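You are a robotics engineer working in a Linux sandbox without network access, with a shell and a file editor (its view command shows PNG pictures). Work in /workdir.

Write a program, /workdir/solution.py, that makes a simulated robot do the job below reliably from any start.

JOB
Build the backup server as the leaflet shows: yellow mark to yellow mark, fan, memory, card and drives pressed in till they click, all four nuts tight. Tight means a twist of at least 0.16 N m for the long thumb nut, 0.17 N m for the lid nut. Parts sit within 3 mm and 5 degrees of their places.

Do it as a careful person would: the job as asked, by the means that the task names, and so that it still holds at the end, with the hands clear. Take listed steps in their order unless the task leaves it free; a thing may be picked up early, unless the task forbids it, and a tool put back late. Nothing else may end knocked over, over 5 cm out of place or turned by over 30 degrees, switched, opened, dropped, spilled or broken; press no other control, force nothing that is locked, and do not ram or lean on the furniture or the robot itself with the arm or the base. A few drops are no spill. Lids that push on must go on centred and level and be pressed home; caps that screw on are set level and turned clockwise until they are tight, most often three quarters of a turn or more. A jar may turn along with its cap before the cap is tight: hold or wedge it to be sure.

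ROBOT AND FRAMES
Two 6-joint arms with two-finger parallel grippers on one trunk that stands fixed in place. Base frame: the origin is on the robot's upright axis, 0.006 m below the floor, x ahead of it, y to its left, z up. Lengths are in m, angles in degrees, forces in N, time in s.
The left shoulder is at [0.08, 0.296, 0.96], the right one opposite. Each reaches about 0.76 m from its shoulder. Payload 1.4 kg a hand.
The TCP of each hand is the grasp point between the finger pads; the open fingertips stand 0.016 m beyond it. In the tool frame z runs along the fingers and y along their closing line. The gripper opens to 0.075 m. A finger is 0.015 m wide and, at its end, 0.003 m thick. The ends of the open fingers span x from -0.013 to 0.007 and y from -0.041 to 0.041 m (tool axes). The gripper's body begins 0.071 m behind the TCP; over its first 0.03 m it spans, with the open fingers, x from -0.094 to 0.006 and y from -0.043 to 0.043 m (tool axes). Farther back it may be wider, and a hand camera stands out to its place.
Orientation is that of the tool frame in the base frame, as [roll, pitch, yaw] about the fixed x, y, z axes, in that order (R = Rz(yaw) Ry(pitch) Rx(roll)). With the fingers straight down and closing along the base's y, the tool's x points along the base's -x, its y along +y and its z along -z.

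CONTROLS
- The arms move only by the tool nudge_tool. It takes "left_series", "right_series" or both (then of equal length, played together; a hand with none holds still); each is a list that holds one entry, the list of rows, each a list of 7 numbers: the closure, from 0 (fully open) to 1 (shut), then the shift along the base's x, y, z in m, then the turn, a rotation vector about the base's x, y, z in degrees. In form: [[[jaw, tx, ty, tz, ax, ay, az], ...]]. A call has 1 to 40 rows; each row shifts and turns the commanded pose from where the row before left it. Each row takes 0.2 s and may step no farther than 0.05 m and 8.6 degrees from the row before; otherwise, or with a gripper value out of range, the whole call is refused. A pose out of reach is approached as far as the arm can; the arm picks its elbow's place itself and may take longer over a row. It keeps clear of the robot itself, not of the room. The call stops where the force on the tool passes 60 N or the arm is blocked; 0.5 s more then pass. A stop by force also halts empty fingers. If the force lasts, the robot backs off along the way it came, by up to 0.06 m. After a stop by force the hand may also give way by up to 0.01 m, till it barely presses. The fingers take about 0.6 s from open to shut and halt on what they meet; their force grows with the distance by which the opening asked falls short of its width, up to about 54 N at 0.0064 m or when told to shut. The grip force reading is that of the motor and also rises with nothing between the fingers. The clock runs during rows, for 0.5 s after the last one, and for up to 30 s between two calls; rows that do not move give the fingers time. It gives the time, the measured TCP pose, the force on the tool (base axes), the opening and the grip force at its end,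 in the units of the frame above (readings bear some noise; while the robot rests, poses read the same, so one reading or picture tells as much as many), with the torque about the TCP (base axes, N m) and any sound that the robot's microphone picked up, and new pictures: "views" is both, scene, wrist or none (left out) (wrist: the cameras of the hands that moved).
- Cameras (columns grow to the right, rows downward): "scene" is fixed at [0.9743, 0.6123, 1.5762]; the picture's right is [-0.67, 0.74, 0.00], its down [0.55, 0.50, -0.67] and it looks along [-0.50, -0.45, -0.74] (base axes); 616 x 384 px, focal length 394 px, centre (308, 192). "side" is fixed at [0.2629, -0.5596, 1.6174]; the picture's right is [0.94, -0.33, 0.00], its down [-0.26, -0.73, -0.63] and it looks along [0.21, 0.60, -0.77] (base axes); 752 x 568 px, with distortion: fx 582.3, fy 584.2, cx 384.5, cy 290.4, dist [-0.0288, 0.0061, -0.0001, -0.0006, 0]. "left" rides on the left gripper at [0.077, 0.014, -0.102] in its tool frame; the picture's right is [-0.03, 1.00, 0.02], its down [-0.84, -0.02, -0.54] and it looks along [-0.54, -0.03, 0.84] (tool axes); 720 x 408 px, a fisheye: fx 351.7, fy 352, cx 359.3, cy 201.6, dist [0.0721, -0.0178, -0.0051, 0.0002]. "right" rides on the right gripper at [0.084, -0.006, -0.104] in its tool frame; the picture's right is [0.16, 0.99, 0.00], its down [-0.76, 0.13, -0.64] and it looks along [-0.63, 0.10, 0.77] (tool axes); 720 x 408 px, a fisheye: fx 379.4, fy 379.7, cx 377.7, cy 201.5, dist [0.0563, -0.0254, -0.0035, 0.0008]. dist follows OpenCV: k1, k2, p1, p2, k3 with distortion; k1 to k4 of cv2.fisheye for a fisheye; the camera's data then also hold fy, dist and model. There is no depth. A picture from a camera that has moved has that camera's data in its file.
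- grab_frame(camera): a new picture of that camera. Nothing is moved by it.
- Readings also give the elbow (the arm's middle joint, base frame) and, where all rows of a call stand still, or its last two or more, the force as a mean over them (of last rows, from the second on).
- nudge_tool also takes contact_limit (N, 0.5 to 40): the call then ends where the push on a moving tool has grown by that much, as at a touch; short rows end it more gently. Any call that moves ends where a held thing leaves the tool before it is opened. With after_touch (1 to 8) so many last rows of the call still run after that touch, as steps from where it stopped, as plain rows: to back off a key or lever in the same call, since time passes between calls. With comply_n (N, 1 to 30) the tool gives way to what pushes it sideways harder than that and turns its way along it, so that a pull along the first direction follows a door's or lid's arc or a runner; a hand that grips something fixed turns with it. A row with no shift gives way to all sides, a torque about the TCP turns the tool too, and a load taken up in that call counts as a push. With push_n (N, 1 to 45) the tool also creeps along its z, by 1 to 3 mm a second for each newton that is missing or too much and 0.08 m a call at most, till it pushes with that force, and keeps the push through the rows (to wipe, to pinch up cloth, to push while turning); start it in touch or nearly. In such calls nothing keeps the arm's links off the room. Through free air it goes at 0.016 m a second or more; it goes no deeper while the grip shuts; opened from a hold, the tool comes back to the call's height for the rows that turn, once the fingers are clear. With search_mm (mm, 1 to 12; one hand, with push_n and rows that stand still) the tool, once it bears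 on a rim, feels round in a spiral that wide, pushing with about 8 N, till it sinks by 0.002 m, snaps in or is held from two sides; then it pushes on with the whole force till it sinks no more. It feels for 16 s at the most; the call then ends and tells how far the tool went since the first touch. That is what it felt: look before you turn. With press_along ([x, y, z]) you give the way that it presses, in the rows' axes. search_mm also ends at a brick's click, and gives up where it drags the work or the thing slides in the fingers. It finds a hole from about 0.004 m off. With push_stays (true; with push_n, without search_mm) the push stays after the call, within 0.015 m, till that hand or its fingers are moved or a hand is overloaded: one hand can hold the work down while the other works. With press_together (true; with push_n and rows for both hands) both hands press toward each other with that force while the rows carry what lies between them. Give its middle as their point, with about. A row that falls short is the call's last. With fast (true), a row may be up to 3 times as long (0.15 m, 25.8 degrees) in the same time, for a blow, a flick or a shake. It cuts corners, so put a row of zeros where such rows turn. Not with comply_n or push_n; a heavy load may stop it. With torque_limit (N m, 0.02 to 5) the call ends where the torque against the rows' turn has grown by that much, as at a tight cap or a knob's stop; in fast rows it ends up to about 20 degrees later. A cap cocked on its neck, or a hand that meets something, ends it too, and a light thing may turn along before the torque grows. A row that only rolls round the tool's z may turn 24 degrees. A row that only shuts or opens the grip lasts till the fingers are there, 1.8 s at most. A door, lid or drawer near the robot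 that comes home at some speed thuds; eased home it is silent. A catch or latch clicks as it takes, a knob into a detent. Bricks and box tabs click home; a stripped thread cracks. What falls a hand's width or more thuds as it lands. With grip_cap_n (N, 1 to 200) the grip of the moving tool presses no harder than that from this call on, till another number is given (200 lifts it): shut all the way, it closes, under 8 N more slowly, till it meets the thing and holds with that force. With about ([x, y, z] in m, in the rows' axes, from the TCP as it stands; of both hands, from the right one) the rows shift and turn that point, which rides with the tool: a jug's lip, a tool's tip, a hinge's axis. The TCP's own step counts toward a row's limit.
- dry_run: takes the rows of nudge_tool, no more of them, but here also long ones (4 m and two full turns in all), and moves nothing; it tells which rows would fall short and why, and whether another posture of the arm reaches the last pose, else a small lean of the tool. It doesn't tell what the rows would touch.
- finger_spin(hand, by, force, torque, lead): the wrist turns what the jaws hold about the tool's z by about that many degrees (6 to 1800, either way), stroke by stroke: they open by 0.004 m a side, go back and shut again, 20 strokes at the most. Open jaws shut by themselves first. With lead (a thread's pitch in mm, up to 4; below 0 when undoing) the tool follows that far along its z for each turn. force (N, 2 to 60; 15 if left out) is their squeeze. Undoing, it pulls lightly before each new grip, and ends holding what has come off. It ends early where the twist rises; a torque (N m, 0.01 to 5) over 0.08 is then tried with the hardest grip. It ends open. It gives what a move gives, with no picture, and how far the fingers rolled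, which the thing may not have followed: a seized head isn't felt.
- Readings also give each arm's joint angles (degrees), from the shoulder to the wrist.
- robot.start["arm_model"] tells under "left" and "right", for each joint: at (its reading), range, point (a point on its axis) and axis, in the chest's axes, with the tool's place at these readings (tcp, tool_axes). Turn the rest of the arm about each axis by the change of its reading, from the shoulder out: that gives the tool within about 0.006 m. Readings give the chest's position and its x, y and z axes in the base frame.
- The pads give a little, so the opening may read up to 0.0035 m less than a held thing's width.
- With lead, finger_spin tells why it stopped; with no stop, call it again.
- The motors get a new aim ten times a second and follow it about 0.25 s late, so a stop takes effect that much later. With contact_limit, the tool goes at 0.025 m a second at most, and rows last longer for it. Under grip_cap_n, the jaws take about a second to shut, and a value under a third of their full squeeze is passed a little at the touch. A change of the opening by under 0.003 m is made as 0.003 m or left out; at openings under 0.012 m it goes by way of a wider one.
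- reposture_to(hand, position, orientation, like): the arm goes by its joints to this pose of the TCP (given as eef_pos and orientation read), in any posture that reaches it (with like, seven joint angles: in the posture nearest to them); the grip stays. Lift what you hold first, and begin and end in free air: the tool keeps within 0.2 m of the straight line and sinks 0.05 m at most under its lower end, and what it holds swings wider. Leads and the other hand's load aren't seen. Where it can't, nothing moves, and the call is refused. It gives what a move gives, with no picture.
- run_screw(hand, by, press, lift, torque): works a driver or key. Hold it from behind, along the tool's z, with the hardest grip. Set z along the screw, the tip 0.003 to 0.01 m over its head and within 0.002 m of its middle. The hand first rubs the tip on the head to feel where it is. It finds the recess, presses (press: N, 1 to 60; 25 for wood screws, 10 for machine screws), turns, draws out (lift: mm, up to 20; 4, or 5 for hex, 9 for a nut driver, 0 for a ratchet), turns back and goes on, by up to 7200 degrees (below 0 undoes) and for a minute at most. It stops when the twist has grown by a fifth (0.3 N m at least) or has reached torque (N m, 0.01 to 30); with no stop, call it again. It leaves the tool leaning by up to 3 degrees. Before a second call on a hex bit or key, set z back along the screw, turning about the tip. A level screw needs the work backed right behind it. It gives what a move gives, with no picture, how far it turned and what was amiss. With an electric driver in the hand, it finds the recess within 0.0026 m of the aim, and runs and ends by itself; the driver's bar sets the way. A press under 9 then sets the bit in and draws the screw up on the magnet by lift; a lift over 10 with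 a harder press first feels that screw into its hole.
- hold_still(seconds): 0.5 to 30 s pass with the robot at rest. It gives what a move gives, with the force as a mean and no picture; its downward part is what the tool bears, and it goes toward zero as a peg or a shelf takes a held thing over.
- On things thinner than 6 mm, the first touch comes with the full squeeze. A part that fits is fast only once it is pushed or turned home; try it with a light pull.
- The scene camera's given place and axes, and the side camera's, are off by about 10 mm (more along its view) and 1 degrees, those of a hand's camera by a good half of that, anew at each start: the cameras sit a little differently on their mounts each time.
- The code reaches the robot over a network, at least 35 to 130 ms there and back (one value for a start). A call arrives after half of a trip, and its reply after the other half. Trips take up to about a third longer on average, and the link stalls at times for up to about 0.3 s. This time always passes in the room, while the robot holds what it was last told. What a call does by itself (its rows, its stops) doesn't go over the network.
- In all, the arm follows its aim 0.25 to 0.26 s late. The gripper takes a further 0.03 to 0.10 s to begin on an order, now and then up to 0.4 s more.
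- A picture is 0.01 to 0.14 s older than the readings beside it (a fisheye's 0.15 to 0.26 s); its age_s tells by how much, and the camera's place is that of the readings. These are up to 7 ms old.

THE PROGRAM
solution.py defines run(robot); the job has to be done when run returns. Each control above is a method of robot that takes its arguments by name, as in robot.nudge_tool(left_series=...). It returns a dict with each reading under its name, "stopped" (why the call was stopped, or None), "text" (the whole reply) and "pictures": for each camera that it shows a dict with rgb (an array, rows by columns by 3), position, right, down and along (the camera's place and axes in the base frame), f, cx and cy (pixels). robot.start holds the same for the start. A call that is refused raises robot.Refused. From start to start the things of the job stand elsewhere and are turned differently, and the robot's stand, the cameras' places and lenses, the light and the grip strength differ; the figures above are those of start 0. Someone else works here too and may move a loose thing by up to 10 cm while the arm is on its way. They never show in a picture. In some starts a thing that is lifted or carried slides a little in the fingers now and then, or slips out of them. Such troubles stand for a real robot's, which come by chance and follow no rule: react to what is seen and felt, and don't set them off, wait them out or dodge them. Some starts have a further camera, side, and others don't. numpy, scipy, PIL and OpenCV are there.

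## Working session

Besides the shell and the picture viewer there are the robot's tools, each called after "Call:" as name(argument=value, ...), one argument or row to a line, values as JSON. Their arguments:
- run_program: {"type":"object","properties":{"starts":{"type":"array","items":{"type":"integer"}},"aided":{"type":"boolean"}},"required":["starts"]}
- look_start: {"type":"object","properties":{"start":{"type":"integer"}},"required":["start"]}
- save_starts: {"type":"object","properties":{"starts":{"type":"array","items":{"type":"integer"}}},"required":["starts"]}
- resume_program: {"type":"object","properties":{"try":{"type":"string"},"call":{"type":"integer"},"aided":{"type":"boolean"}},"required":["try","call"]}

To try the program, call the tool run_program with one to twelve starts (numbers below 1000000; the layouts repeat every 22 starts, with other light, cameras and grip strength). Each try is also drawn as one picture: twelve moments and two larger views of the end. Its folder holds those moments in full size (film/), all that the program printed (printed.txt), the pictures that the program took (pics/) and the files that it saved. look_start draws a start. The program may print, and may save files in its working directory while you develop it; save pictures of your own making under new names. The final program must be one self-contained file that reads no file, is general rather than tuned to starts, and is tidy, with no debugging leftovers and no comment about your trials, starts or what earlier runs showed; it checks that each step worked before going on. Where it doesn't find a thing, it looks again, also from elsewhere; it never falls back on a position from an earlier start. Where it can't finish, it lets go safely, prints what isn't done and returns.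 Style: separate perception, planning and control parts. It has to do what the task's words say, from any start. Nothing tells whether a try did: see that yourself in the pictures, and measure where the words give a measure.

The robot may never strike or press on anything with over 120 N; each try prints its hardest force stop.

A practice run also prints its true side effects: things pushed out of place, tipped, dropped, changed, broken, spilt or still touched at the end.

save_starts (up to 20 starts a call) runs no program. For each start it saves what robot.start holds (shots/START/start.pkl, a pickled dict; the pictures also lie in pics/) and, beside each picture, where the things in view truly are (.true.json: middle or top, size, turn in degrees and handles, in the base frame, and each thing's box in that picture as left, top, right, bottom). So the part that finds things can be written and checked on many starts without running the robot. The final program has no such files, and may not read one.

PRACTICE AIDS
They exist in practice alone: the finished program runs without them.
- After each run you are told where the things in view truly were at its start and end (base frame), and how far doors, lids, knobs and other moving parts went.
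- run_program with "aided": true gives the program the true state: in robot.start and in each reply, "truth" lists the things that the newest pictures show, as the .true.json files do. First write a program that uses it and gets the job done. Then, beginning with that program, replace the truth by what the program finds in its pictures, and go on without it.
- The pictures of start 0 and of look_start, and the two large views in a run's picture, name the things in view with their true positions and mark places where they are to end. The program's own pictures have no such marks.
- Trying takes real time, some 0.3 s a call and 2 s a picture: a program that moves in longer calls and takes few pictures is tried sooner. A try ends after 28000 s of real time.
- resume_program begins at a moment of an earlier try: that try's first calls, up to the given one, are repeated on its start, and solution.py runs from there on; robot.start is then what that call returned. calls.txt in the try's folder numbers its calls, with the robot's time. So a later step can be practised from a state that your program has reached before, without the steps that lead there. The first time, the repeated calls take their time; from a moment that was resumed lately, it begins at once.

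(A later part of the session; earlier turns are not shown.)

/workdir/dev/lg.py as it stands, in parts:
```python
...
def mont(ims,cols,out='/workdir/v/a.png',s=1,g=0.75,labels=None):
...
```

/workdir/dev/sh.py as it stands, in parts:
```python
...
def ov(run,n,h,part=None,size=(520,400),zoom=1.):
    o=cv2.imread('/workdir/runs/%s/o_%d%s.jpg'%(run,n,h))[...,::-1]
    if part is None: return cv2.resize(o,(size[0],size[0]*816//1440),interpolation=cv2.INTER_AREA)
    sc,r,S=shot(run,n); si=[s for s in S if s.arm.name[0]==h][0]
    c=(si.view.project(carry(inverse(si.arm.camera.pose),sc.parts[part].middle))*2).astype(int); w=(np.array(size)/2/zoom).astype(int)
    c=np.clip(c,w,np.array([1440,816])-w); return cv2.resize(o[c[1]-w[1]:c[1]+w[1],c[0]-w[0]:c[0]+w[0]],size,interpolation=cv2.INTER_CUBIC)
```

```bash
cd /workdir/dev; cat e2.py harness.py aid.py x1.py x5.py logs.py sh.py t4.py sec.sh mv.py lg.py
```

```text
import sys,glob,os,time; sys.path.insert(0,'/workdir/dev')
os.environ.setdefault('OPENBLAS_NUM_THREADS','1')
from lg import *
cv2.setNumThreads(1)
for _f in sorted(glob.glob('/workdir/src/*.py')): exec(compile(open(_f).read(),_f,'exec'))
np.set_printoptions(precision=2,suppress=True,linewidth=200)
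exec(open('/workdir/dev/aid.py').read())
exec(compile(open('/workdir/dev/harness.py').read(),'harness.py','exec'))
SURV=sorted((int(d.split('start')[1])%22,d.split('/')[-1]) for d in glob.glob('/workdir/runs/00[67]_start*'))
# dev harness: logging robot, aided acquisition, checkpoints
import pickle,time,traceback,copyreg,sys,types
_mod=types.ModuleType('sol'); _mod.__dict__.update({k:v for k,v in globals().items() if isinstance(v,type)}); sys.modules['sol']=_mod
for _k,_v in list(globals().items()):
    if isinstance(_v,type) and _v.__module__ in(__name__,'builtins','sol') and _k==_v.__name__: _v.__module__='sol'
def _kind(n): return [v for v in globals().values() if isinstance(v,Kind) and v.name==n][0]
_kind.__module__='sol'; _mod._kind=_kind
Kind.__reduce__=lambda s:(_kind,(s.name,))
class D: truth=[]; n=0; t=0; quiet=False
def say(*a):
    with open('say.txt','a') as f: print(*a,file=f)
class LogRobot:
    def __init__(s,robot):
        s.robot=robot; s.start=robot.start; s.Refused=robot.Refused; s.f=open('log.pk','wb'); s.note('start',{},robot.start)
    def note(s,name,kw,r):
        pickle.dump((name,kw,r),s.f); s.f.flush(); D.t=r.get('t',D.t); D.last=r
        if r.get('truth'): D.truth=r['truth']+[t for t in D.truth if sum(o['name']==t['name'] for o in r['truth'])<sum(k.name==t['name'] for k in PART_KINDS+(FRAME,))+(t['name'].endswith('board')) and not any(o['name']==t['name'] and norm(np.array(o['centre'])-t['centre'])<.012 for o in r['truth'])]
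    def __getattr__(s,name):
        def f(**kw):
            r=getattr(s.robot,name)(**kw); D.n+=1; s.note(name,kw,r)
            ex=[l for l in r['text'].split('\n') if not l.startswith(('t:','left_','right_','left joints allow','right joints allow','chest','stops so far','stopped'))]
            if (ex or r.get('stopped')) and name!='grab_frame': say('   #%d'%D.n,name,r.get('stopped'),'|',' / '.join(ex)[:400])
            return r
        return f
def true_rel(scene,th):
    """true middle of a thing in the frame's axes (nominal mm), yaw, tilt"""
    f=[t for t in D.truth if t['name']=='server frame'][0]; s0=f['size'][0]/.26
    t=min((t for t in D.truth if t['name']==th.kind.name),key=lambda t:norm(th.middle-t['centre']))
    p=carry(inverse(true_poses(f,FRAME,s0)[0]),t['centre'])/s0
    return np.r_[(p-turn(Z,t['yaw']-f['yaw'])[:3,:3]@th.kind.model.middle)*1000,wrapped(t['yaw']-f['yaw']),t['tilt']]
def checkpoint(obj,name):
    pickle.dump((obj,D.truth),open('ck_%s_%d.pkl'%(name,D.n),'wb')); say('== checkpoint',name,'call',D.n,'t',D.t,'cpu %.0f'%time.process_time())
Rig.__getstate__=lambda s:{k:v for k,v in s.__dict__.items() if k!='robot'}
def read_log(run):
    with open('/workdir/runs/%s/log.pk'%run,'rb') as f:
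        while True:
            try: yield pickle.load(f)
            except Exception: return
class FakeRobot:
    """kinematics only"""
    class Refused(Exception): pass
    def __init__(s,scene):
        s.p={a.name:a.reading.copy() for a in scene.arms}; s.w={a.name:a.opening for a in scene.arms}; s.t=0; s.start=s.reply()
    def reply(s):
        from scipy.spatial.transform import Rotation as Ro
        r=dict(t=s.t,stopped=None,text='t:',pictures={})
        for h,p in s.p.items(): r.update({h+'_eef_pos':p[:3,3].tolist(),h+'_orientation':Ro.from_matrix(p[:3,:3]).as_euler('xyz',degrees=True),h+'_grip_width':s.w[h],h+'_ft_force':[0,0,0],h+'_mean force':[0,0,0],h+'_wrist_torque':[0,0,0],h+'_gripper_force':0})
        return r
    def nudge_tool(s,**kw):
        k=3 if kw.get('fast') else 1
        for h in s.p:
            for row in kw.get(h+'_series',[[]])[0]:
                row=np.array(row); assert norm(row[1:4])<=.05*k and norm(row[4:])<=8.6*k and 0<=row[0]<=1,row
                s.p[h]=stepped(s.p[h],np.r_[row[1:4],np.radians(row[4:])]); s.w[h]=max(.075*(1-row[0]),getattr(D,'width',.01)*(row[0]==1)); s.t+=.2
        s.t+=.6; return s.reply()
    def finger_spin(s,**kw): return s.reply()
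def restore(path):
    j,D.truth=pickle.load(open(glob.glob('/workdir/runs/'+path)[0],'rb')); return j
def sb(a,b):
    s=step_between(a,b); return np.r_[s[:3]*1000,np.degrees(s[3:])]
def overlay(sight,things=None,k=2,g=0.6,roi=None,hands=False):
    v=sight.view; sc=sight.scene
    im=cv2.resize((255*(v.rgb/255.)**g).astype(np.uint8),None,fx=k,fy=k,interpolation=cv2.INTER_CUBIC); allp=[]
    B=sight.as_seen(sc.bodies()+[a.body() for a in sc.arms])
    for b in sight.as_seen([t.body() for t in (things or sc.things) if t.found]+[sight.arm.body()]*hands):
        m=b.model; eye=inverse(b.pose)[:3,3]/b.scale; fa=np.einsum('nfk,nk->nf',m.normals,eye-m.points)>0
        sel=(fa[:,0]!=fa[:,1]); P=carry(b.pose,m.points[sel]*b.scale)
        P=P[cast(B,unit(P))[0]>norm(P)-.001]; p=v.project(P); p=p[v.inside(p)]; allp.append(p)
        for u,w in ((p+.5)*k-.5).round().astype(int): im[w:w+1+(k>2),u:u+1+(k>2)]=(255,0,255)
    if roi is not None and len(allp[0]):
        c=((allp[0].min(0)+allp[0].max(0))/2*k).astype(int); h=np.array(roi)//2; c=np.clip(c,h,np.array(im.shape[1::-1])-h)
        im=im[c[1]-h[1]:c[1]+h[1],c[0]-h[0]:c[0]+h[0]].copy()
    return im
def true_poses(t,kind,scale):
    """candidate poses from a truth record"""
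    R=[turn(Z,t['yaw'])]
    if t['tilt']>45: R=[turn(Z,a)@turn(Y,b) for a in range(0,360,30) for b in ((90,) if kind.round else (90,-90))]
    return [shift(*t['centre'])@r@shift(*-kind.model.middle*scale) for r in R]
def truth_of(scene,truth):
    out={}
    for th in scene.things:
        c=[t for t in truth if t['name']in(th.kind.name,'server '+th.kind.name) and not any(t is o for o in out.values())]
        if c: out[th]=c[0]
    return out
def all_truth(L):
    out=[]
    for e in L:
        for t in e[1].get('truth',[]):
            if not any(o['name']==t['name'] and norm(np.array(o['centre'])-t['centre'])<.012 for o in out): out.append(t)
    return out
from e2 import *
SURVEY=[((-5,.30,.94,-12,0,0),(42,.33,.94,-5,0,-20)),((0,.42,.95,8,-15,80),(30,.46,.95,15,10,-90)),((0,.44,.95,10,10,-80),(20,.44,.95,10,-10,70))]
SURVEY+=[p[::-1] for p in SURVEY[::-1]]
Scene.overhang=lambda s,poses:0.285-carry(poses,FRAME.model.corners*s.scale)[...,0].min(-1)
def aided_init(sc,L):
    TT=all_truth([(0,r) for r in L]); T=truth_of(sc,TT); s0=T[sc.frame]['size'][0]/.26; z0=T[sc.frame]['centre'][2]-.055*s0
    for th in(sc.frame,sc.board):
        p=true_poses(T[th],th.kind,s0)[0]; p[2,3]=.74; th.put(sc.table,p,doubt((3,3,0),(0,0,.7)))
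    for rnd in(0,1):
      for r in L:
        for a in sc.arms: a.read(r)
        for a in sc.arms:
            s=Sight(sc,a,r['pictures'][a.name])
            if rnd==0: s.fit_fingers()
            for th in sc.things[:2 if rnd==0 else None]:
                if th not in T: continue
                if not th.found:
                    best=None
                    if not s.view.inside(s.view.project(carry(inverse(a.camera.pose),T[th]['centre']))): continue
                    tl=.3 if T[th]['tilt']<1 else 6
                    for p in true_poses(T[th],th.kind,sc.scale):
                        p[2,3]+=sc.table.pose[2,3]-z0; th.put(sc.table,p,doubt((4,4,.6),(tl,tl,10))); f=s.fit(th)
                        if best is None or f.score>best[0].score: best=f,p
                    f,p=best; th.put(sc.table,p,doubt((4,4,.6),(tl,tl,10)))
                    if f.score<.6 or f.share<.7: th.parent=None; continue
                else: f=s.fit(th)
                if f.share>.35 and f.count>25 and f.score>.55: s.believe(th,f,model_error(th.kind))
    t=[t for t in TT if t['name']=='lid board'][0]; a,b=np.array(t['size'][:2])*500
    lb=shift(*t['centre'][:2])@turn(Z,t['yaw'])
    B=sc.board.local; far=carry(inverse(B)@sc.frame.local,FRAME.model.corners*sc.scale)[:,1].max()*1000
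    sc.fixtures=[Body(Model([box(a,b,(0,8.5),WOOD)],500),lb,1.),Body(Model([box((-480,-100),(max(far+50,200),500),(0,270),WHITE)],500),B.copy(),1.)]
    say('scale %.3f/%.3f z %.1f'%(sc.scale,s0,(sc.table.pose[2,3]-z0)*1000),'miss',[t.kind.name for t in sc.things if not t.found])
class Job:
    def __init__(s,robot):
        s.scene=Scene(robot.start); s.rig=Rig(robot,s.scene); s.done=[]
    def survey(s):
        sc=s.scene; L=[s.rig.robot.start]
        for pp in SURVEY:
            s.rig.swing({a:[a.linkage.angles,a.linkage.backward(polar_pose(a,*p))] for a,p in zip(sc.arms,pp)})
            L.append(s.rig.play({a:np.zeros((1,6)) for a in sc.arms},views='wrist'))
        aided_init(sc,L)
    def look(s,arm,things,leeway=None,tag=''):
        r=s.rig.wait(arm,views='wrist'); si=Sight(s.scene,arm,r['pictures'][arm.name]); o=[]
        pickle.dump(s.scene,open('sc_%d.pkl'%D.n,'wb'))
        for th in things:
            f=si.fit(th)
            if f.score<.5 and leeway is not None:
                f=si.fit(th,leeway)
                if f.score>.55: th.loosen(leeway); o.append('(moved)')
            o.append('%s %.2f/%.1f/%d %s'%(th.kind.name.split()[-1],f.score,f.share,f.count,sb(si.relative(th,1)[0],f.pose).round(1)))
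            if f.score>.5: si.believe(th,f,model_error(th.kind))
        say('  #%d look'%D.n,arm.name[0],tag,*o)
        cv2.imwrite('o_%d.jpg'%D.n,overlay(si,things,k=2)[...,::-1])
        return si
    def park(s,arm):
        g=polar_pose(arm,-35,.25,.99)
        if norm(step_between(arm.tool.pose,g)[:3])>.03: s.rig.travel(arm,g)
    def drag(s):
        sc=s.scene; rig=s.rig; fr=sc.frame; way=frame_way(sc); say('way',*[np.r_[p[:2,3],heading(p[:,0])] for p in way])
        G=post_grasps(sc,way); say('posts',*[np.r_[p[:3,3],slant(p)] for p in G.values()])
        for a in sc.arms: s.park(a)
        for a,g in G.items():
            rig.travel(a,shift(z=.03)@fr.pose@g@shift(z=-APPROACH),.04); s.look(a,[fr])
        for a,g in G.items(): rig.settle(a,fr.pose@g,MM,4)
        for a in G: rig.shut(a,25); say('post width',a.opening)
        P=[p for a,b in zip(way,way[1:]) for p in between(a,b,int(norm(step_between(a,b)*(1,1,1,0,0,.15))/.008)+1)]
        rig.play({a:rig.steps_along(a,[p@inverse(way[0])@a.tool.pose for p in P]) for a in G})
        say('dragged',*[np.r_[sb(way[-1]@g,a.tool.pose)[:3],a.force] for a,g in G.items()])
        fr.put(sc.table,shift(z=fr.pose[2,3]-way[-1][2,3])@way[-1],doubt((8,8,0),(0,0,3)))
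        for a in G: rig.open(a,.04)
        for a in G: rig.line(a,raised(a,a.tool.pose,.07)); s.look(a,[fr])
        for a in sc.arms: s.park(a); s.look(a,[fr,sc.board])
    def plan(s,part,seat):
        sc=s.scene; best=(np.inf,)
        for arm in sc.arms:
            g=grasps_for(arm,part); c,p=pick_costs(sc,arm,part); ok=np.flatnonzero(np.isfinite(c))
            if not len(ok): continue
            e=seat_costs(sc,arm,part,seat,g.poses[ok],g.widths[ok]).min(0); j=(c[ok]+e).argmin(); k=ok[j]
            if c[k]+e[j]<best[0]: best=c[k]+e[j],arm,p[k],g.widths[k],g.poses[k]
        if len(best)==1: raise Setback('no plan')
        say('plan',part.kind.name,'cost %.1f'%best[0],best[1].name,'slant',slant(best[2]).round(),slant(best[4]).round())
        return best[1:4]
    def pick(s,arm,part,grasp,width,force=40):
        rig=s.rig; sc=s.scene; s.park(sc.other(arm))
        rig.travel(arm,part.pose@grasp@shift(z=-APPROACH),FULL_OPENING)
        s.look(arm,[part],doubt((30,30,0),(0,0,10)),'hover')
        rig.open(arm,width+PICK_SPREAD)
        rig.settle(arm,part.pose@grasp@shift(z=-.025),MM,3); s.look(arm,[part],None,'near')
        rig.settle(arm,part.pose@grasp@shift(z=-.004),MM,2); s.look(arm,[part],None,'at')
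        rig.settle(arm,part.pose@grasp); say('  miss',sb(part.pose@grasp,arm.tool.pose))
        rig.shut(arm,force); say('  width %.1f/%.1f'%(arm.opening*1e3,width*1e3),D.last[arm.name+'_gripper_force'])
        loc=inverse(arm.tool.pose)@part.pose
        if part.kind.round: n=unit(Y-loc[1,2]*loc[:3,2])
        else: k=abs(loc[1,:3]).argmax(); n=loc[:3,k]*np.sign(loc[1,k])
        mid=carry(loc,part.kind.model.middle*part.scale); pad=np.array([0,0,.008]); pad=pad-n*((pad-mid)@n)
        loc=shift(y=-pad[1])@turned_about(loc,pad,unit(np.cross(n,Y)),angle_between(n,Y))
        part.put(arm.tool,arm.tool.pose@loc,doubt((1.2,.5,1.2),(1,2,1))); arm.load=part; s.width=width
        rig.line(arm,raised(arm,arm.tool.pose,.035),.006)
        s.look(arm,[part],None,'lifted'); say('  width %.1f'%(arm.opening*1e3))
    def over(s,arm,part,seat):
        rig=s.rig; sc=s.scene
        c=seat_costs(sc,arm,part,seat,inverse(part.local)[None],np.array([s.width]))[:,0]; tw=part.kind.twins[c.argmin()]; say('  seat cost',c.min())
        s.goal=lambda h:shift(z=h*MM)@sc.seat_pose(seat)@tw@inverse(part.local)
        s.rep=lambda tag:say('  >>',tag,'#%d'%D.n,'est',sb(sc.seat_pose(seat)@tw,part.pose).round(1),'true',(true_rel(sc,part)-np.r_[seat.place,0,0]).round(1),'F',arm.force,'w %.1f'%(arm.opening*1e3))
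        d=seat.depth*sc.scale
        rig.travel(arm,s.goal(d+22)); part.loosen(doubt((.5,0,.5),(0,1,0))); s.look(arm,[sc.frame,part],doubt((15,15,0),(0,0,5)),'over')
        for h in(12,6):
            rig.settle(arm,s.goal(d+h),MM,3); s.look(arm,[sc.frame,part],None,'over')
        rig.settle(arm,s.goal(d+3.5),.4*MM,8); s.look(arm,[sc.frame,part],None,'ready'); s.rep('ready')
    def down(s,arm): return (arm.reading[:3,:3]@arm.tool.pose[:3,:3].T@-Z).tolist()
    def release(s,arm,part):
        rig=s.rig; sc=s.scene
        rig.open(arm,s.width+RELEASE_SPREAD); part.ride_on(sc.frame,doubt(1.5,2)); arm.load=None
        rig.line(arm,raised(arm,arm.tool.pose,.04),.006); rig.open(arm,.06); sc.frame.loosen(doubt((1,1,0),(0,0,.5)))
        s.look(arm,[sc.frame,part],None,'released'); s.rep('released'); s.goal=s.rep=None
    def insert(s,arm,part,seat):
        rig=s.rig; sc=s.scene
        f={PROCESSOR:4,SINK:8,LID:10,THUMB_NUT:6,LID_NUT:6}.get(part.kind,40); t=D.t
        if part.kind is PROCESSOR: rig.wait(arm,6,push_n=f,press_along=[0,0,-1])
        else: rig.wait(arm,5,push_n=f,search_mm=4,press_along=[0,0,-1])
        say('  took %.1f'%(D.t-t)); s.rep('blind')
        part.loosen(doubt((1,.2,1.5),(1,3,1))); sc.frame.loosen(doubt((1,1,0),(0,0,.5)))
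        s.look(arm,[sc.frame,part],None,'pushed'); s.rep('pushed')
        if part.kind.round:
            for k in range(3):
                t=D.t; r=rig.call('finger_spin',hand=arm.name,by=720,force=15,torque=0.22,lead=1.0); rig.closure[arm]=1-arm.opening/FULL_OPENING
                say('  took %.1f'%(D.t-t)); rig.wait(arm,views='wrist'); s.rep('spun')
            part.put(arm.tool,sc.seat_pose(seat),doubt((.5,.5,3),1))
        s.release(arm,part)
    def build(s,ks):
        for k in ks:
            part,seat=s.scene.parts[k],SEATS[k]
            if not part.found: continue
            try: arm,g,w=s.plan(part,seat)
            except Setback as e: say('SKIP',part.kind.name,e); continue
            s.pick(arm,part,g,w); s.over(arm,part,seat); s.insert(arm,part,seat); checkpoint(s,'p%d'%k)
def guarded(fn):
    def run(robot):
        try: fn(LogRobot(robot))
        except Exception: say(traceback.format_exc()); print(traceback.format_exc()[-300:])
    return run
@guarded
def run(robot):
    j=Job(robot); j.survey(); checkpoint(j,'survey'); j.drag(); checkpoint(j,'drag'); j.build(range(13))
from x1 import *
exec(compile(open('/workdir/dev/logs.py').read(),'logs.py','exec'))
Scene.overhang=lambda s,poses:0.30-carry(poses,FRAME.model.corners*s.scale)[...,0].min(-1)
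class J5(Job):
    def __init__(s,robot):
        Job.__init__(s,robot); s.hands=Hands(s.rig)
    def survey(s):
        sc=s.scene; L=[s.rig.robot.start]
        for pp in SURVEY:
            s.rig.swing({a:[a.linkage.angles,a.linkage.backward(polar_pose(a,*p))] for a,p in zip(sc.arms,pp)})
            L.append(s.rig.wait(sc.arms,views='wrist'))
        aided_init(sc,L)
    def drag(s):
        sc=s.scene; rig=s.rig; fr=sc.frame; way=frame_way(sc); say('way',*[np.r_[p[:2,3],heading(p[:,0])] for p in way])
        G=post_grasps(sc,way)
        for a in sc.arms: s.hands.park(a)
        for a,g in G.items():
            rig.travel(a,shift(z=.03)@fr.pose@g@shift(z=-APPROACH),.04); rig.look([a],[fr])
        for a,g in G.items(): rig.settle(a,fr.pose@g,MM,4)
        for a in G: rig.shut(a,25)
        P=[p for a,b in zip(way,way[1:]) for p in between(a,b,int(norm(step_between(a,b)*(1,1,1,0,0,.15))/.008)+1)]
        rig.lead({a:[p@inverse(way[0])@a.tool.pose for p in P] for a in G})
        fr.put(sc.table,shift(z=fr.pose[2,3]-way[-1][2,3])@way[-1],doubt((10,10,0),(0,0,3)))
        rig.lead({a:[a.tool.pose] for a in G})
        for a in G: rig.open(a,.04)
        for a in G: rig.lead({a:[raised(a,a.tool.pose,.07)]}); rig.look([a],[fr])
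        for a in sc.arms: s.hands.park(a); rig.look([a],[fr,sc.board])
    def screw(s,part,seat):
        sp=Spanner(s.hands,part,seat); say('  spanner',sp.arm.name,'span',np.ptp(sp.angles),'lean',slant(sp.hold.pose)); sp.come_on()
        for k in range(16):
            if sp.stroke(RUNNING_GRIP)>.17 and sp.height<1.5*MM or sp.height<-1.5*MM: break
            if k%4==1: s.rig.wait([sp.arm],views='wrist'); say('     true',true_off(s.scene,part,seat))
        s.rig.shut(sp.arm,FULL_GRIP); a=sp.angles[0]
        for d in(2,4,8,20): sp.twist(np.array([a-d]))
        s.rig.open(sp.arm,sp.hold.width+PICK_SPREAD); sp.twist(np.array([a-30])); s.rig.lead({sp.arm:[sp.tool_at(a-30)]})
        s.hands.withdraw(sp.arm); part.put(s.scene.frame,s.scene.seat_pose(seat),doubt((.5,.5,3),1)); s.report(sp.arm,part,seat)
    def report(s,arm,part,seat):
        s.rig.look([arm],[s.scene.frame,part]); say('  => %s'%part.kind.name,'est',sb(np.eye(4),inverse(s.scene.seat_pose(seat))@part.pose)[:3].round(1),'true',true_off(s.scene,part,seat),'clicks',s.rig.clicks)
    def fit(s,part,seat):
        sc=s.scene; H=s.hands; hold=Hold(*s.plan(part,seat)); arm=hold.arm
        H.pick(hold,part); c0=s.rig.clicks
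        c=seat_costs(sc,arm,part,seat,inverse(part.local)[None],np.array([hold.width]))[:,0]
        F=Fitting(H,arm,part,seat,part.kind.twins[c.argmin()]); F.come_over(); s.F=F; checkpoint(s,'ov%d'%SEATS.index(seat))
        if part.kind is PROCESSOR: F.lay()
        else: F.enter()
        if seat.clicks and s.rig.clicks==c0 and not(part.kind is DRIVE and seat.place[0]>100): H.press_on(arm,carry(arm.tool.pose,PADS),PRESSES)
        H.let_go(arm,sc.frame); s.report(arm,part,seat)
        if seat.clicks and s.rig.clicks==c0:
            h=touch_on(sc,part,seat); H.touch(h,part); H.press_on(h.arm,carry(h.arm.tool.pose,FINGERTIPS),PRESSES); H.withdraw(h.arm); s.report(h.arm,part,seat)
        if part.kind is PROCESSOR:
            h=touch_on(sc,part,seat); H.touch(h,part); part.ride_on(h.arm.tool,doubt(0,0)); F=Fitting(H,h.arm,part,seat,np.eye(4))
            F.rub(list(star_strokes(14,F.radius))[6:],-np.inf); flush(); s.rig.lead({h.arm:[h.arm.tool.pose]}); part.put(sc.frame,sc.seat_pose(seat),doubt(1.5,2)); H.withdraw(h.arm); s.rig.open(h.arm); s.report(h.arm,part,seat)
        if part.kind.round: checkpoint(s,'sc%d'%SEATS.index(seat)); s.screw(part,seat)
    def build(s,ks):
        for k in ks:
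            part,seat=s.scene.parts[k],SEATS[k]
            if not part.found or (k in(3,12) and s.scene.parts[k-1].parent is s.scene.frame) or (k in(11,12) and s.scene.parts[10].parent is not s.scene.frame) or (k in(2,3,4) and s.scene.parts[1].parent is not s.scene.frame): continue
            try: s.fit(part,seat)
            except Setback as e:
                flush(); say('SETBACK',part.kind.name,e)
                for a in s.scene.arms:
                    if a.load:
                        with suppress(Setback): s.rig.lead({a:[raised(a,a.tool.pose,.04)]}); s.hands.park(a)
                        a.load=part.parent=None; s.rig.open(a)
            checkpoint(s,'p%d'%k)
@guarded
def run(robot):
    j=J5(robot); j.survey(); checkpoint(j,'survey'); j.drag(); checkpoint(j,'drag'); j.build(range(13))
# dev logging by wrapping
def wrap(cls,name):
    def deco(f):
        old=getattr(cls,name); setattr(cls,name,lambda s,*a,**k:f(s,lambda:old(s,*a,**k),*a,**k))
    return deco
D.o=[]; D.bear=[]; D.pics=True
def short(th): return th.kind.name.split()[-1][:5]
@wrap(Sight,'believe')
def _(s,go,node,f,*a,**k):
    if isinstance(node,Thing): D.o.append('%s:%s %.2f/%d d%.1f'%(s.arm.name[0],short(node),f.score,f.count,norm(sb(s.relative(node,1)[0],f.pose)[:3])))
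    return go()
@wrap(Rig,'sights')
def _(s,go,arms):
    D.sights=go(); pickle.dump(s.scene,open('sc_%d.pkl'%D.n,'wb')); return D.sights
@wrap(Rig,'look')
def _(s,go,arms,things):
    D.o=[]; r=go(); say('  #%d look'%D.n,*D.o,*['MISS '+short(t) for t in things if t not in r])
    for si in D.sights: cv2.imwrite('o_%d%s.jpg'%(D.n,si.arm.name[0]),overlay(si,[t for t in things if t.found],k=2)[...,::-1])
    return r
def mmdeg(o): return np.r_[o[:3]*1e3,np.degrees(o[3:])].round(1)
def true_off(sc,part,seat):
    try: return (true_rel(sc,part)-np.r_[seat.place,0,0]).round(1)
    except Exception: return None
def flush():
    if D.bear:
        with open('rub.txt','a') as f: print('#%d'%D.n,'\n',np.array2string(np.array(D.bear).round(1).T,max_line_width=400),file=f)
        say('     strokes',len(D.bear),'z',' '.join('%.1f'%b[2] for b in D.bear)); D.bear=[]
@wrap(Fitting,'look')
def _(s,go):
    flush(); b=mmdeg(s.offset()); r=go(); say('     was',b[:3],'est',mmdeg(s.offset()),'true',true_off(s.scene,s.part,s.seat)); return r
@wrap(Fitting,'bear')
def _(s,go,aim,force):
    go(); D.bear.append(np.r_[mmdeg(s.offset()),aim[:2]*1e3,force[:2],s.arm.force[2]])
@wrap(Hands,'watch')
def _(s,go,arm,points):
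    t=time.process_time(); r=go(); e=arm.camera.pose[:3,3]-points.mean(0); o=s.scene.other(arm).camera.pose[:3,3]-points.mean(0)
    say('  vantage',r,'el %.0f d %.2f apart %.0f cpu %.1f'%(90-angle_between(e,Z),norm(e),angle_between(e,o),time.process_time()-t)); return r
@wrap(Hands,'grip')
def _(s,go,hold,part):
    say('  miss',sb(part.pose@hold.pose,hold.arm.tool.pose).round(1)); go(); say('  width %.1f/%.1f'%(hold.arm.opening*1e3,hold.width*1e3),D.last[hold.arm.name+'_gripper_force'])
@wrap(Rig,'lead')
def _(s,go,paths,stride=0,force=np.zeros(3),*a,**k):
    r=go()
    if norm(force)>8:
        for arm,p in paths.items(): say('     press',force[2],sb(p[-1],arm.tool.pose).round(1),arm.force)
    return r
@wrap(Spanner,'twist')
def _(s,go,angles,**k):
    T0=s.arm.torque[2]; r=go(); say('     twist %.0f'%np.ptp(angles),'T %.2f>%.2f'%(T0,r),'lag',sb(s.tool_at(angles[-1]),s.arm.tool.pose).round(1),'h %.1f'%(s.height*1e3),'grip',D.last[s.arm.name+'_gripper_force'],'t',D.t); return r
from e2 import *
def shot(run,n):
    for k,(name,kw,r) in enumerate(read_log(run)):
        if k==n: break
    sc=pickle.load(open('/workdir/runs/%s/sc_%d.pkl'%(run,n),'rb'))
    return sc,r,[Sight(sc,a,r['pictures'][a.name]) for a in sc.arms if a.name in r['pictures']]
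def crop(si,p,w=160,h=90,k=5,g=.4):
    c=si.view.project(carry(inverse(si.arm.camera.pose),p)).astype(int); c=np.clip(c,(w//2,h//2),si.view.size-(w//2,h//2))
    im=si.view.rgb[c[1]-h//2:c[1]+h//2,c[0]-w//2:c[0]+w//2]
    return cv2.resize((255*(im/255.)**g).astype(np.uint8),None,fx=k,fy=k,interpolation=cv2.INTER_CUBIC)
def ov(run,n,h,part=None,size=(520,400),zoom=1.):
    o=cv2.imread('/workdir/runs/%s/o_%d%s.jpg'%(run,n,h))[...,::-1]
    if part is None: return cv2.resize(o,(size[0],size[0]*816//1440),interpolation=cv2.INTER_AREA)
    sc,r,S=shot(run,n); si=[s for s in S if s.arm.name[0]==h][0]
    c=(si.view.project(carry(inverse(si.arm.camera.pose),sc.parts[part].middle))*2).astype(int); w=(np.array(size)/2/zoom).astype(int)
    c=np.clip(c,w,np.array([1440,816])-w); return cv2.resize(o[c[1]-w[1]:c[1]+w[1],c[0]-w[0]:c[0]+w[0]],size,interpolation=cv2.INTER_CUBIC)
from x5 import *
import x5,x1
x5.say=x1.say=lambda *a:None if a[0].startswith('  ') and 'vant' not in a[0] and 'spanner' not in a[0] else print(*a); x5.checkpoint=lambda *a:print('t %.0f'%D.t,'calls',D.n,'cpu %.0f'%time.process_time()) if a[1][0]=='p' else 0
L=[e[1] for e in load(SURV[int(sys.argv[1])][1]) if e[0] in('start','survey')]; sc=Scene(L[0]); aided_init(sc,L); os.chdir('/tmp')
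j=J5.__new__(J5); j.scene=sc; j.rig=Rig(LogRobot(FakeRobot(sc)),sc); j.hands=Hands(j.rig)
Rig.look=lambda s,a,t:set(t)
@wrap(Hands,'reach_for')
def _(s,go,hold,part): D.width=hold.width; go()
@wrap(Spanner,'come_on')
def _(s,go): D.width=s.hold.width; go()
@wrap(Hands,'let_go')
def _(s,go,arm,sup): s.rig.lead({arm:[j.F.tool_at(offset(),0)]}); go()
Fitting.sink=lambda s:s.rig.lead({s.arm:[s.tool_at(offset(),0)]})
j.drag(); j.build(range(13))
#!/bin/bash
# sec.sh run 'plan regex' nth
awk -v p="^plan $2" -v k="${3:-1}" '/^plan/{on=0} $0~p{c++; on=(c==k)} on' /workdir/runs/$1/say.txt | grep -v "^==" | sed 's/  */ /g; s/\[ /[/g; s/ \]/]/g' | cut -c1-${4:-150}
from e2 import *
# when did things move
for run in sys.argv[2:]:
    last={}; out=[]; lines=open('/workdir/runs/%s/say.txt'%run).read().split('\n'); ctx={}; cur=''
    for l in lines:
        if l.startswith(('plan','way')): cur=' '.join(l.split()[1:3])+' '+l.split()[-1]
        m=re.match(r' *#(\d+) look',l)
        if m: ctx[int(m[1])]=cur
    for n,(name,kw,r) in enumerate(read_log(run)):
        for t in r.get('truth') or []:
            if sys.argv[1] in t['name']:
                p=np.r_[np.array(t['centre'][:2])*1e3,t['yaw']]; q=last.get(t['name'])
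                if q is not None and abs(p-q[1]).max()>2.1: out.append('#%d-%d %s (%s)'%(q[0],n,(p-q[1]).round().astype(int),ctx.get(n)))
                last[t['name']]=n,p
    print(run,*out,sep=' | ')
import pickle,numpy as np,cv2
def load(p): return pickle.load(open(f'/workdir/runs/{p}/log.pkl','rb'))
def pics(L,tags):
    return [(i,h,r['pictures'][h],r) for i,(t,r,c) in enumerate(L) if t in tags for h in r['pictures'] if h in('left','right')]
def mont(ims,cols,out='/workdir/v/a.png',s=1,g=0.75,labels=None):
    ims=[cv2.resize(i,None,fx=s,fy=s,interpolation=cv2.INTER_CUBIC if s>1 else cv2.INTER_AREA) for i in ims]
    ims=[(255*(i/255.)**g).astype(np.uint8) for i in ims]
    if labels:
        for i,l in zip(ims,labels): cv2.putText(i,str(l),(3,14),0,0.5,(255,255,0),1)
    h=max(i.shape[0] for i in ims); w=max(i.shape[1] for i in ims); rows=(len(ims)+cols-1)//cols
    o=np.zeros((rows*h,cols*w,3),np.uint8)
    for k,i in enumerate(ims): o[k//cols*h:k//cols*h+i.shape[0],k%cols*w:k%cols*w+i.shape[1]]=i
    cv2.imwrite(out,o[...,::-1])
```

```bash
cd /workdir/dev; ls ../runs | tail -12; for s in 1 3 8 9 11 15 32 41; do echo "-- $s"; ./sec.sh 015_start$s 'processor fan' 1 170 | grep -E "was|SETB|=>|vant" | head -9; done
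```

```text
011_start37
012_start30
013_start15
014_start15
015_start1
015_start11
015_start15
015_start3
015_start32
015_start41
015_start8
015_start9
-- 1
 vantage True el 22 d 0.33 apart 96 cpu 0.2
 was [-2. 0.7 21.3] est [-0.1 2.2 20.5 0.4 0.8 0.1] true [0.6 2.5 22.5 90. 2.]
 was [-0.9 1.4 11.8] est [-1.1 1. 11.3 0.3 0.2 0.2] true [-1.2 1.1 13.3 90. 2.]
 was [-0.9 -0.4 0.7] est [-1. -0.4 0.8 -0.3 -0.1 0.2] true [-0.8 -0.9 2.9 90. 3.]
 => processor fan est [-2.4 -0.8 -2.9] true [0.2 -0.7 0.9 90. 1.] clicks 1
-- 3
 vantage True el 22 d 0.20 apart 121 cpu 0.1
 was [2.4 -1.5 24.] est [8.6 0.8 23.1 0.6 -0.3 -0.9] true [8.3 0.4 25.2 90. 1.]
 was [-1. -0.3 11.4] est [2.5 1.9 10.1 1. -0.2 1.5] true [-1.3 -0.3 12.5 91. 0.]
 was [-0.5 -0.3 2.9] est [1.4 2.2 3. 0.3 -0.6 0.4] true [-1.3 0.7 5. 90. 1.]
 was [2.5 0.3 15.6] est [4.7 0.7 14.1 -0.1 -0.4 0.4] true [0.8 -1.5 16.7 90. 1.]
 was [0.3 -0.4 11.5] est [0.3 0.2 11.9 -0.1 -0.1 0.2] true [-3.5 -1.3 14.6 90. 1.]
 was [-1.5 0.4 2.1] est [-2.4 0.8 3.8 0.2 1.3 -0.2] true [-4.5 -0.2 5. 90. 1.]
 was [-0.6 -2.4 11.7] est [0.5 -2.9 9.6 -0.5 0.2 -0.4] true [-1.4 -3.5 11.4 90. 1.]
 was [-0.3 0.4 10.8] est [0.9 1.3 10.1 0.8 -0.5 -0.9] true [-2.4 -0.3 12.5 90. 1.]
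-- 8
 vantage True el 22 d 0.33 apart 99 cpu 0.2
 was [-0.1 -0.3 26.9] est [-3.4 -1.4 27.6 -0.2 -1.1 0.2] true [-2.1 -0.8 27.1 -89. 1.]
 was [0.1 -0.5 12.3] est [-0.2 -1.8 12.2 -0.4 0. 0.4] true [0.8 -1.6 12.7 -89. 2.]
 was [1.9 1.8 -0.2] est [0.8 0.7 0.3 -0.4 -0.3 0.4] true [1.6 1.3 1.1 -90. 2.]
 => processor fan est [1.7 -0.1 -0.7] true [1.6 1.3 0.2 -90. 1.] clicks 1
-- 9
 vantage True el 23 d 0.24 apart 110 cpu 0.1
 was [-3.8 0.3 22.7] est [-6.3 -1.3 22.3 -0.7 -0.2 -0.9] true [-7. 0. 25.5 89. 2.]
 was [3.1 -0.3 12.7] est [-5.1 -5. 10.2 -1.3 1.6 -0.2] true [1.7 -1.1 14.7 90. 1.]
 was [-2.1 3.2 0.7] est [-1.6 3.7 1.1 0.3 0.3 0.1] true [6. 7.6 5. 90. 2.]
 was [-2.9 5.1 17.8] est [-2.9 5.8 16.8 1. 0.8 0.3] true [3.8 9.7 22.3 90. 2.]
 was [1.2 -1.1 12.6] est [0.8 -1.3 12.4 -0.2 0. -0.1] true [8.1 2.2 16.9 90. 1.]
 was [-1.4 0.3 1.] est [-1.2 -0.3 0.9 0. 0.2 0.1] true [6. 3.2 5. 90. 2.]
 => processor fan est [-0.6 -0.1 0.8] true [4.9 3.2 5. 90. 1.] clicks 0
 => processor fan est [4.2 2.9 3.4] true [6. 4.3 5. 90. 1.] clicks 0
-- 11
 vantage True el 22 d 0.33 apart 90 cpu 0.2
 was [1.3 -1.2 26.1] est [2.2 -1.1 26.7 0.2 -2.8 0.4] true [2.1 -1.4 29.2 90. 5.]
 was [1.4 -0.2 10.7] est [5.6 1.7 8.3 -0.8 -3. 1.] true [1.1 -0.3 11.3 90. 3.]
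 was [-1.5 -2.5 1.3] est [-3.7 -3.8 3.7 -0.2 0.6 -0.6] true [-4.2 -3.6 5. 89. 0.]
 was [-3.1 -2.6 19.] est [1.6 -0.8 15.4 0.6 -0.6 0.1] true [-4.2 -3.6 19.7 89. 0.]
 was [-1.2 0.2 14.] est [-6.2 -3.5 17.3 0.4 1.9 0.3] true [-7.3 -3.6 18.7 89. 1.]
 was [2. -0.5 1.2] est [1.8 0. 1.4 -0.4 1.7 0.5] true [1. 0.7 1.8 90. 1.]
 => processor fan est [2.8 0.6 2.7] true [1. 0.7 0.8 90. 1.] clicks 1
-- 15
 vantage True el 24 d 0.29 apart 104 cpu 0.1
 was [-11.7 -16.2 26.2] est [-4.5 -16.7 24.9 -0.2 0.2 -1.2] true [-9.6 -16.3 29.1 0. 1.]
 was [-4.4 -16.6 24.8] est [-4.5 -17. 25. -0.6 0.4 -1.3] true [-9.6 -16.3 29.1 0. 1.]
 was [-4.3 -16.4 23.9] est [-5. -16.9 23.9 0.3 -0.5 -1.2] true [-9.6 -16.3 28.1 0. 1.]
 was [-5. -17.3 20.3] est [-8.4 -16.3 21.9 0.1 2.4 -0.5] true [-9.6 -16.3 23.9 0. 1.]
 was [-8.4 -16.3 21.9] est [-2. -17.5 19.4 0.1 0.3 -0.6] true [-9.6 -16.3 23.9 0. 1.]
 was [-2. -17.5 19.4] est [-8.4 -16.2 21.9 0.1 2.4 -0.] true [-9.6 -16.3 23.9 0. 1.]
 was [-8.5 -16. 19.5] est [-8.9 -16.1 19.6 -0.1 2.4 0.1] true [-9.6 -16.3 21.8 0. 1.]
 was [-8.2 -15.5 18.8] est [-8.9 -16.2 18.7 -0.1 1.8 0.1] true [-9.6 -16.3 20.7 0. 1.]
-- 32
 vantage True el 23 d 0.25 apart 72 cpu 0.1
 was [-1.7 2.8 23.8] est [-2.5 2.8 24.7 0.2 -1.7 0.6] true [-2. 2.8 25.6 1. 0.]
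 was [0.1 -0.2 9.1] est [-1. 1.1 9.2 -0.4 -1.4 -0.3] true [0.5 0.8 10.9 0. 1.]
 was [4.7 -2.3 2.8] est [4.6 2.1 4.4 1.2 -0.7 4.] true [5.4 0.1 5. 1. 1.]
 was [0.7 0.1 10.2] est [0.6 -0.5 9.7 0.9 -0.2 3.5] true [1.3 -2.6 9.9 1. 0.]
 was [-0.3 0.7 11.1] est [-0.4 2.5 11.8 -2.6 -3.9 0.7] true [1.3 -2.6 10.9 -2. 1.]
 was [-3.6 6.4 3.4] est [-1.9 -0.1 2.4 0.7 -2. -1.8] true [-0.8 0.3 3. -2. 3.]
 => processor fan est [-2.2 -0.9 1.6] true [0.1 -0.1 1.1 -1. 0.] clicks 1
-- 41
 vantage True el 21 d 0.24 apart 53 cpu 0.3
 was [-2.4 5.7 25.6] est [-7.2 -0.5 24.6 -0.3 0.6 -0.9] true [-3.6 4.3 26.1 -90. 0.]
 was [1. -1.5 11.9] est [0.6 -0.6 12.2 0.2 -0.1 1.] true [3.3 3.1 13.6 -89. 0.]
 was [-1.4 0.5 2.4] est [0.7 1.2 3.2 -0.8 0.3 -3.2] true [2.2 3.9 5. -90. 0.]
 was [0.5 3.5 21.5] est [-1. 2.4 20.4 -0.1 0.4 -1.7] true [1.1 5.7 21.3 -90. 0.]
 was [-0.3 1. 10.6] est [1.2 2.3 11.5 0.3 0.6 -1.] true [3.1 5. 12.7 -88. 0.]
 was [-1.7 -0.8 2.] est [-0.9 -0.7 2.8 -0.4 -0.4 -0.] true [0.5 1.8 4. -87. 1.]
 => processor fan est [-0.6 0.7 3.5] true [-1.2 -0.3 2.1 -89. 1.] clicks 0
 => processor fan est [2.7 1.9 7.6] true [-1.2 -0.3 0.2 -89. 1.] clicks 1
```

View /workdir/start0/pics/000_side.png

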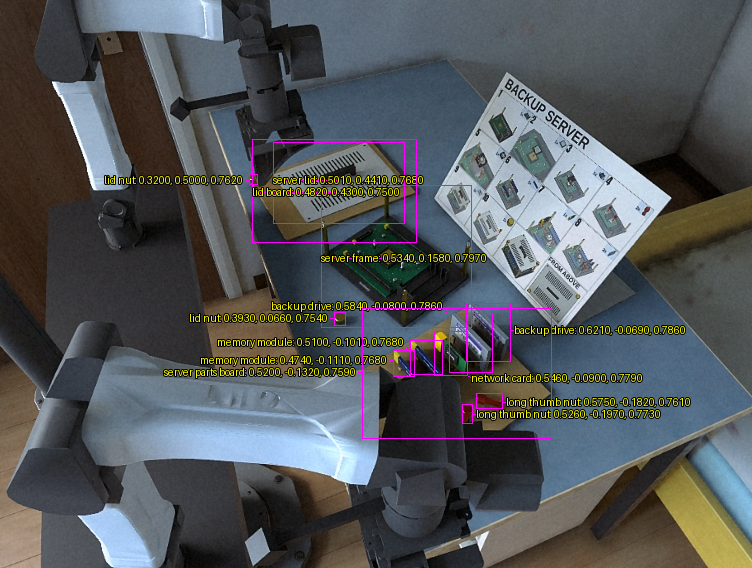

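```bash
cd /workdir/dev; for s in 3 9 11 41; do echo "-- $s"; ./sec.sh 015_start$s 'processor fan' 1 170 | grep -E "look" | sed -n 3,6p; done
cat > /tmp/a.py <<'E'
from sh import *
import subprocess
ims=[]
for s in (3,9,41):
    run='015_start%d'%s
    L=subprocess.run(['./sec.sh',run,'processor fan','1'],capture_output=True,text=True).stdout
    ns=[int(m) for m in re.findall(r'#(\d+) look',L)]
    n=ns[4]
    for h in 'lr': ims.append(ov(run,n,h,4,(600,400),1.5))
mont(ims,2,g=1)
E
rm -f ../v/a.png; cp /tmp/a.py tmp.py; python tmp.py
```

```text
-- 3
 #221 look r:fan 0.88/194 d0.5
 #224 look r:frame 0.74/218 d4.7 r:fan 0.57/186 d3.0 l:frame 0.79/149 d4.0 l:fan 0.82/144 d0.6
 #227 look r:frame 0.70/215 d1.4 r:fan 0.56/166 d0.3 l:frame 0.78/149 d0.2 l:fan 0.84/156 d3.3
 #251 look r:frame 0.67/208 d3.4 l:frame 0.78/152 d0.1 l:fan 0.78/150 d0.8
-- 9
 #278 look r:fan 0.81/190 d1.5
 #281 look r:frame 0.73/151 d2.7 r:fan 0.68/159 d1.2 l:frame 0.88/79 d4.3 l:fan 0.76/162 d1.3
 #284 look r:frame 0.72/142 d1.9 r:fan 0.62/159 d0.3 l:frame 0.91/77 d0.2 l:fan 0.82/138 d8.8
 #294 look r:frame 0.75/148 d0.4 l:frame 0.88/76 d0.3 l:fan 0.71/104 d0.6
-- 11
 #254 look r:fan 0.74/183 d1.6
 #257 look r:frame 0.58/158 d1.2 r:fan 0.66/161 d1.3 l:frame 0.79/162 d1.3 l:fan 0.79/137 d1.1
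 #260 look r:frame 0.62/163 d1.3 r:fan 0.68/179 d0.4 l:frame 0.76/163 d0.3 l:fan 0.95/110 d6.6
 #270 look r:frame 0.59/175 d2.4 r:fan 0.77/180 d5.4 l:frame 0.79/158 d0.2 l:fan 0.88/130 d0.7
-- 41
 #282 look r:fan 0.75/200 d0.8
 #285 look r:frame 0.54/179 d2.9 r:fan 0.71/188 d0.3 l:frame 0.59/163 d1.5 l:fan 0.82/147 d5.9
 #288 look r:frame 0.51/170 d0.9 r:fan 0.65/198 d5.3 l:frame 0.62/158 d0.4 l:fan 0.78/147 d4.3
 #298 look r:frame 0.52/166 d1.9 r:fan 0.71/181 d4.4 l:frame 0.62/158 d0.3 l:fan 0.70/106 d3.7
```

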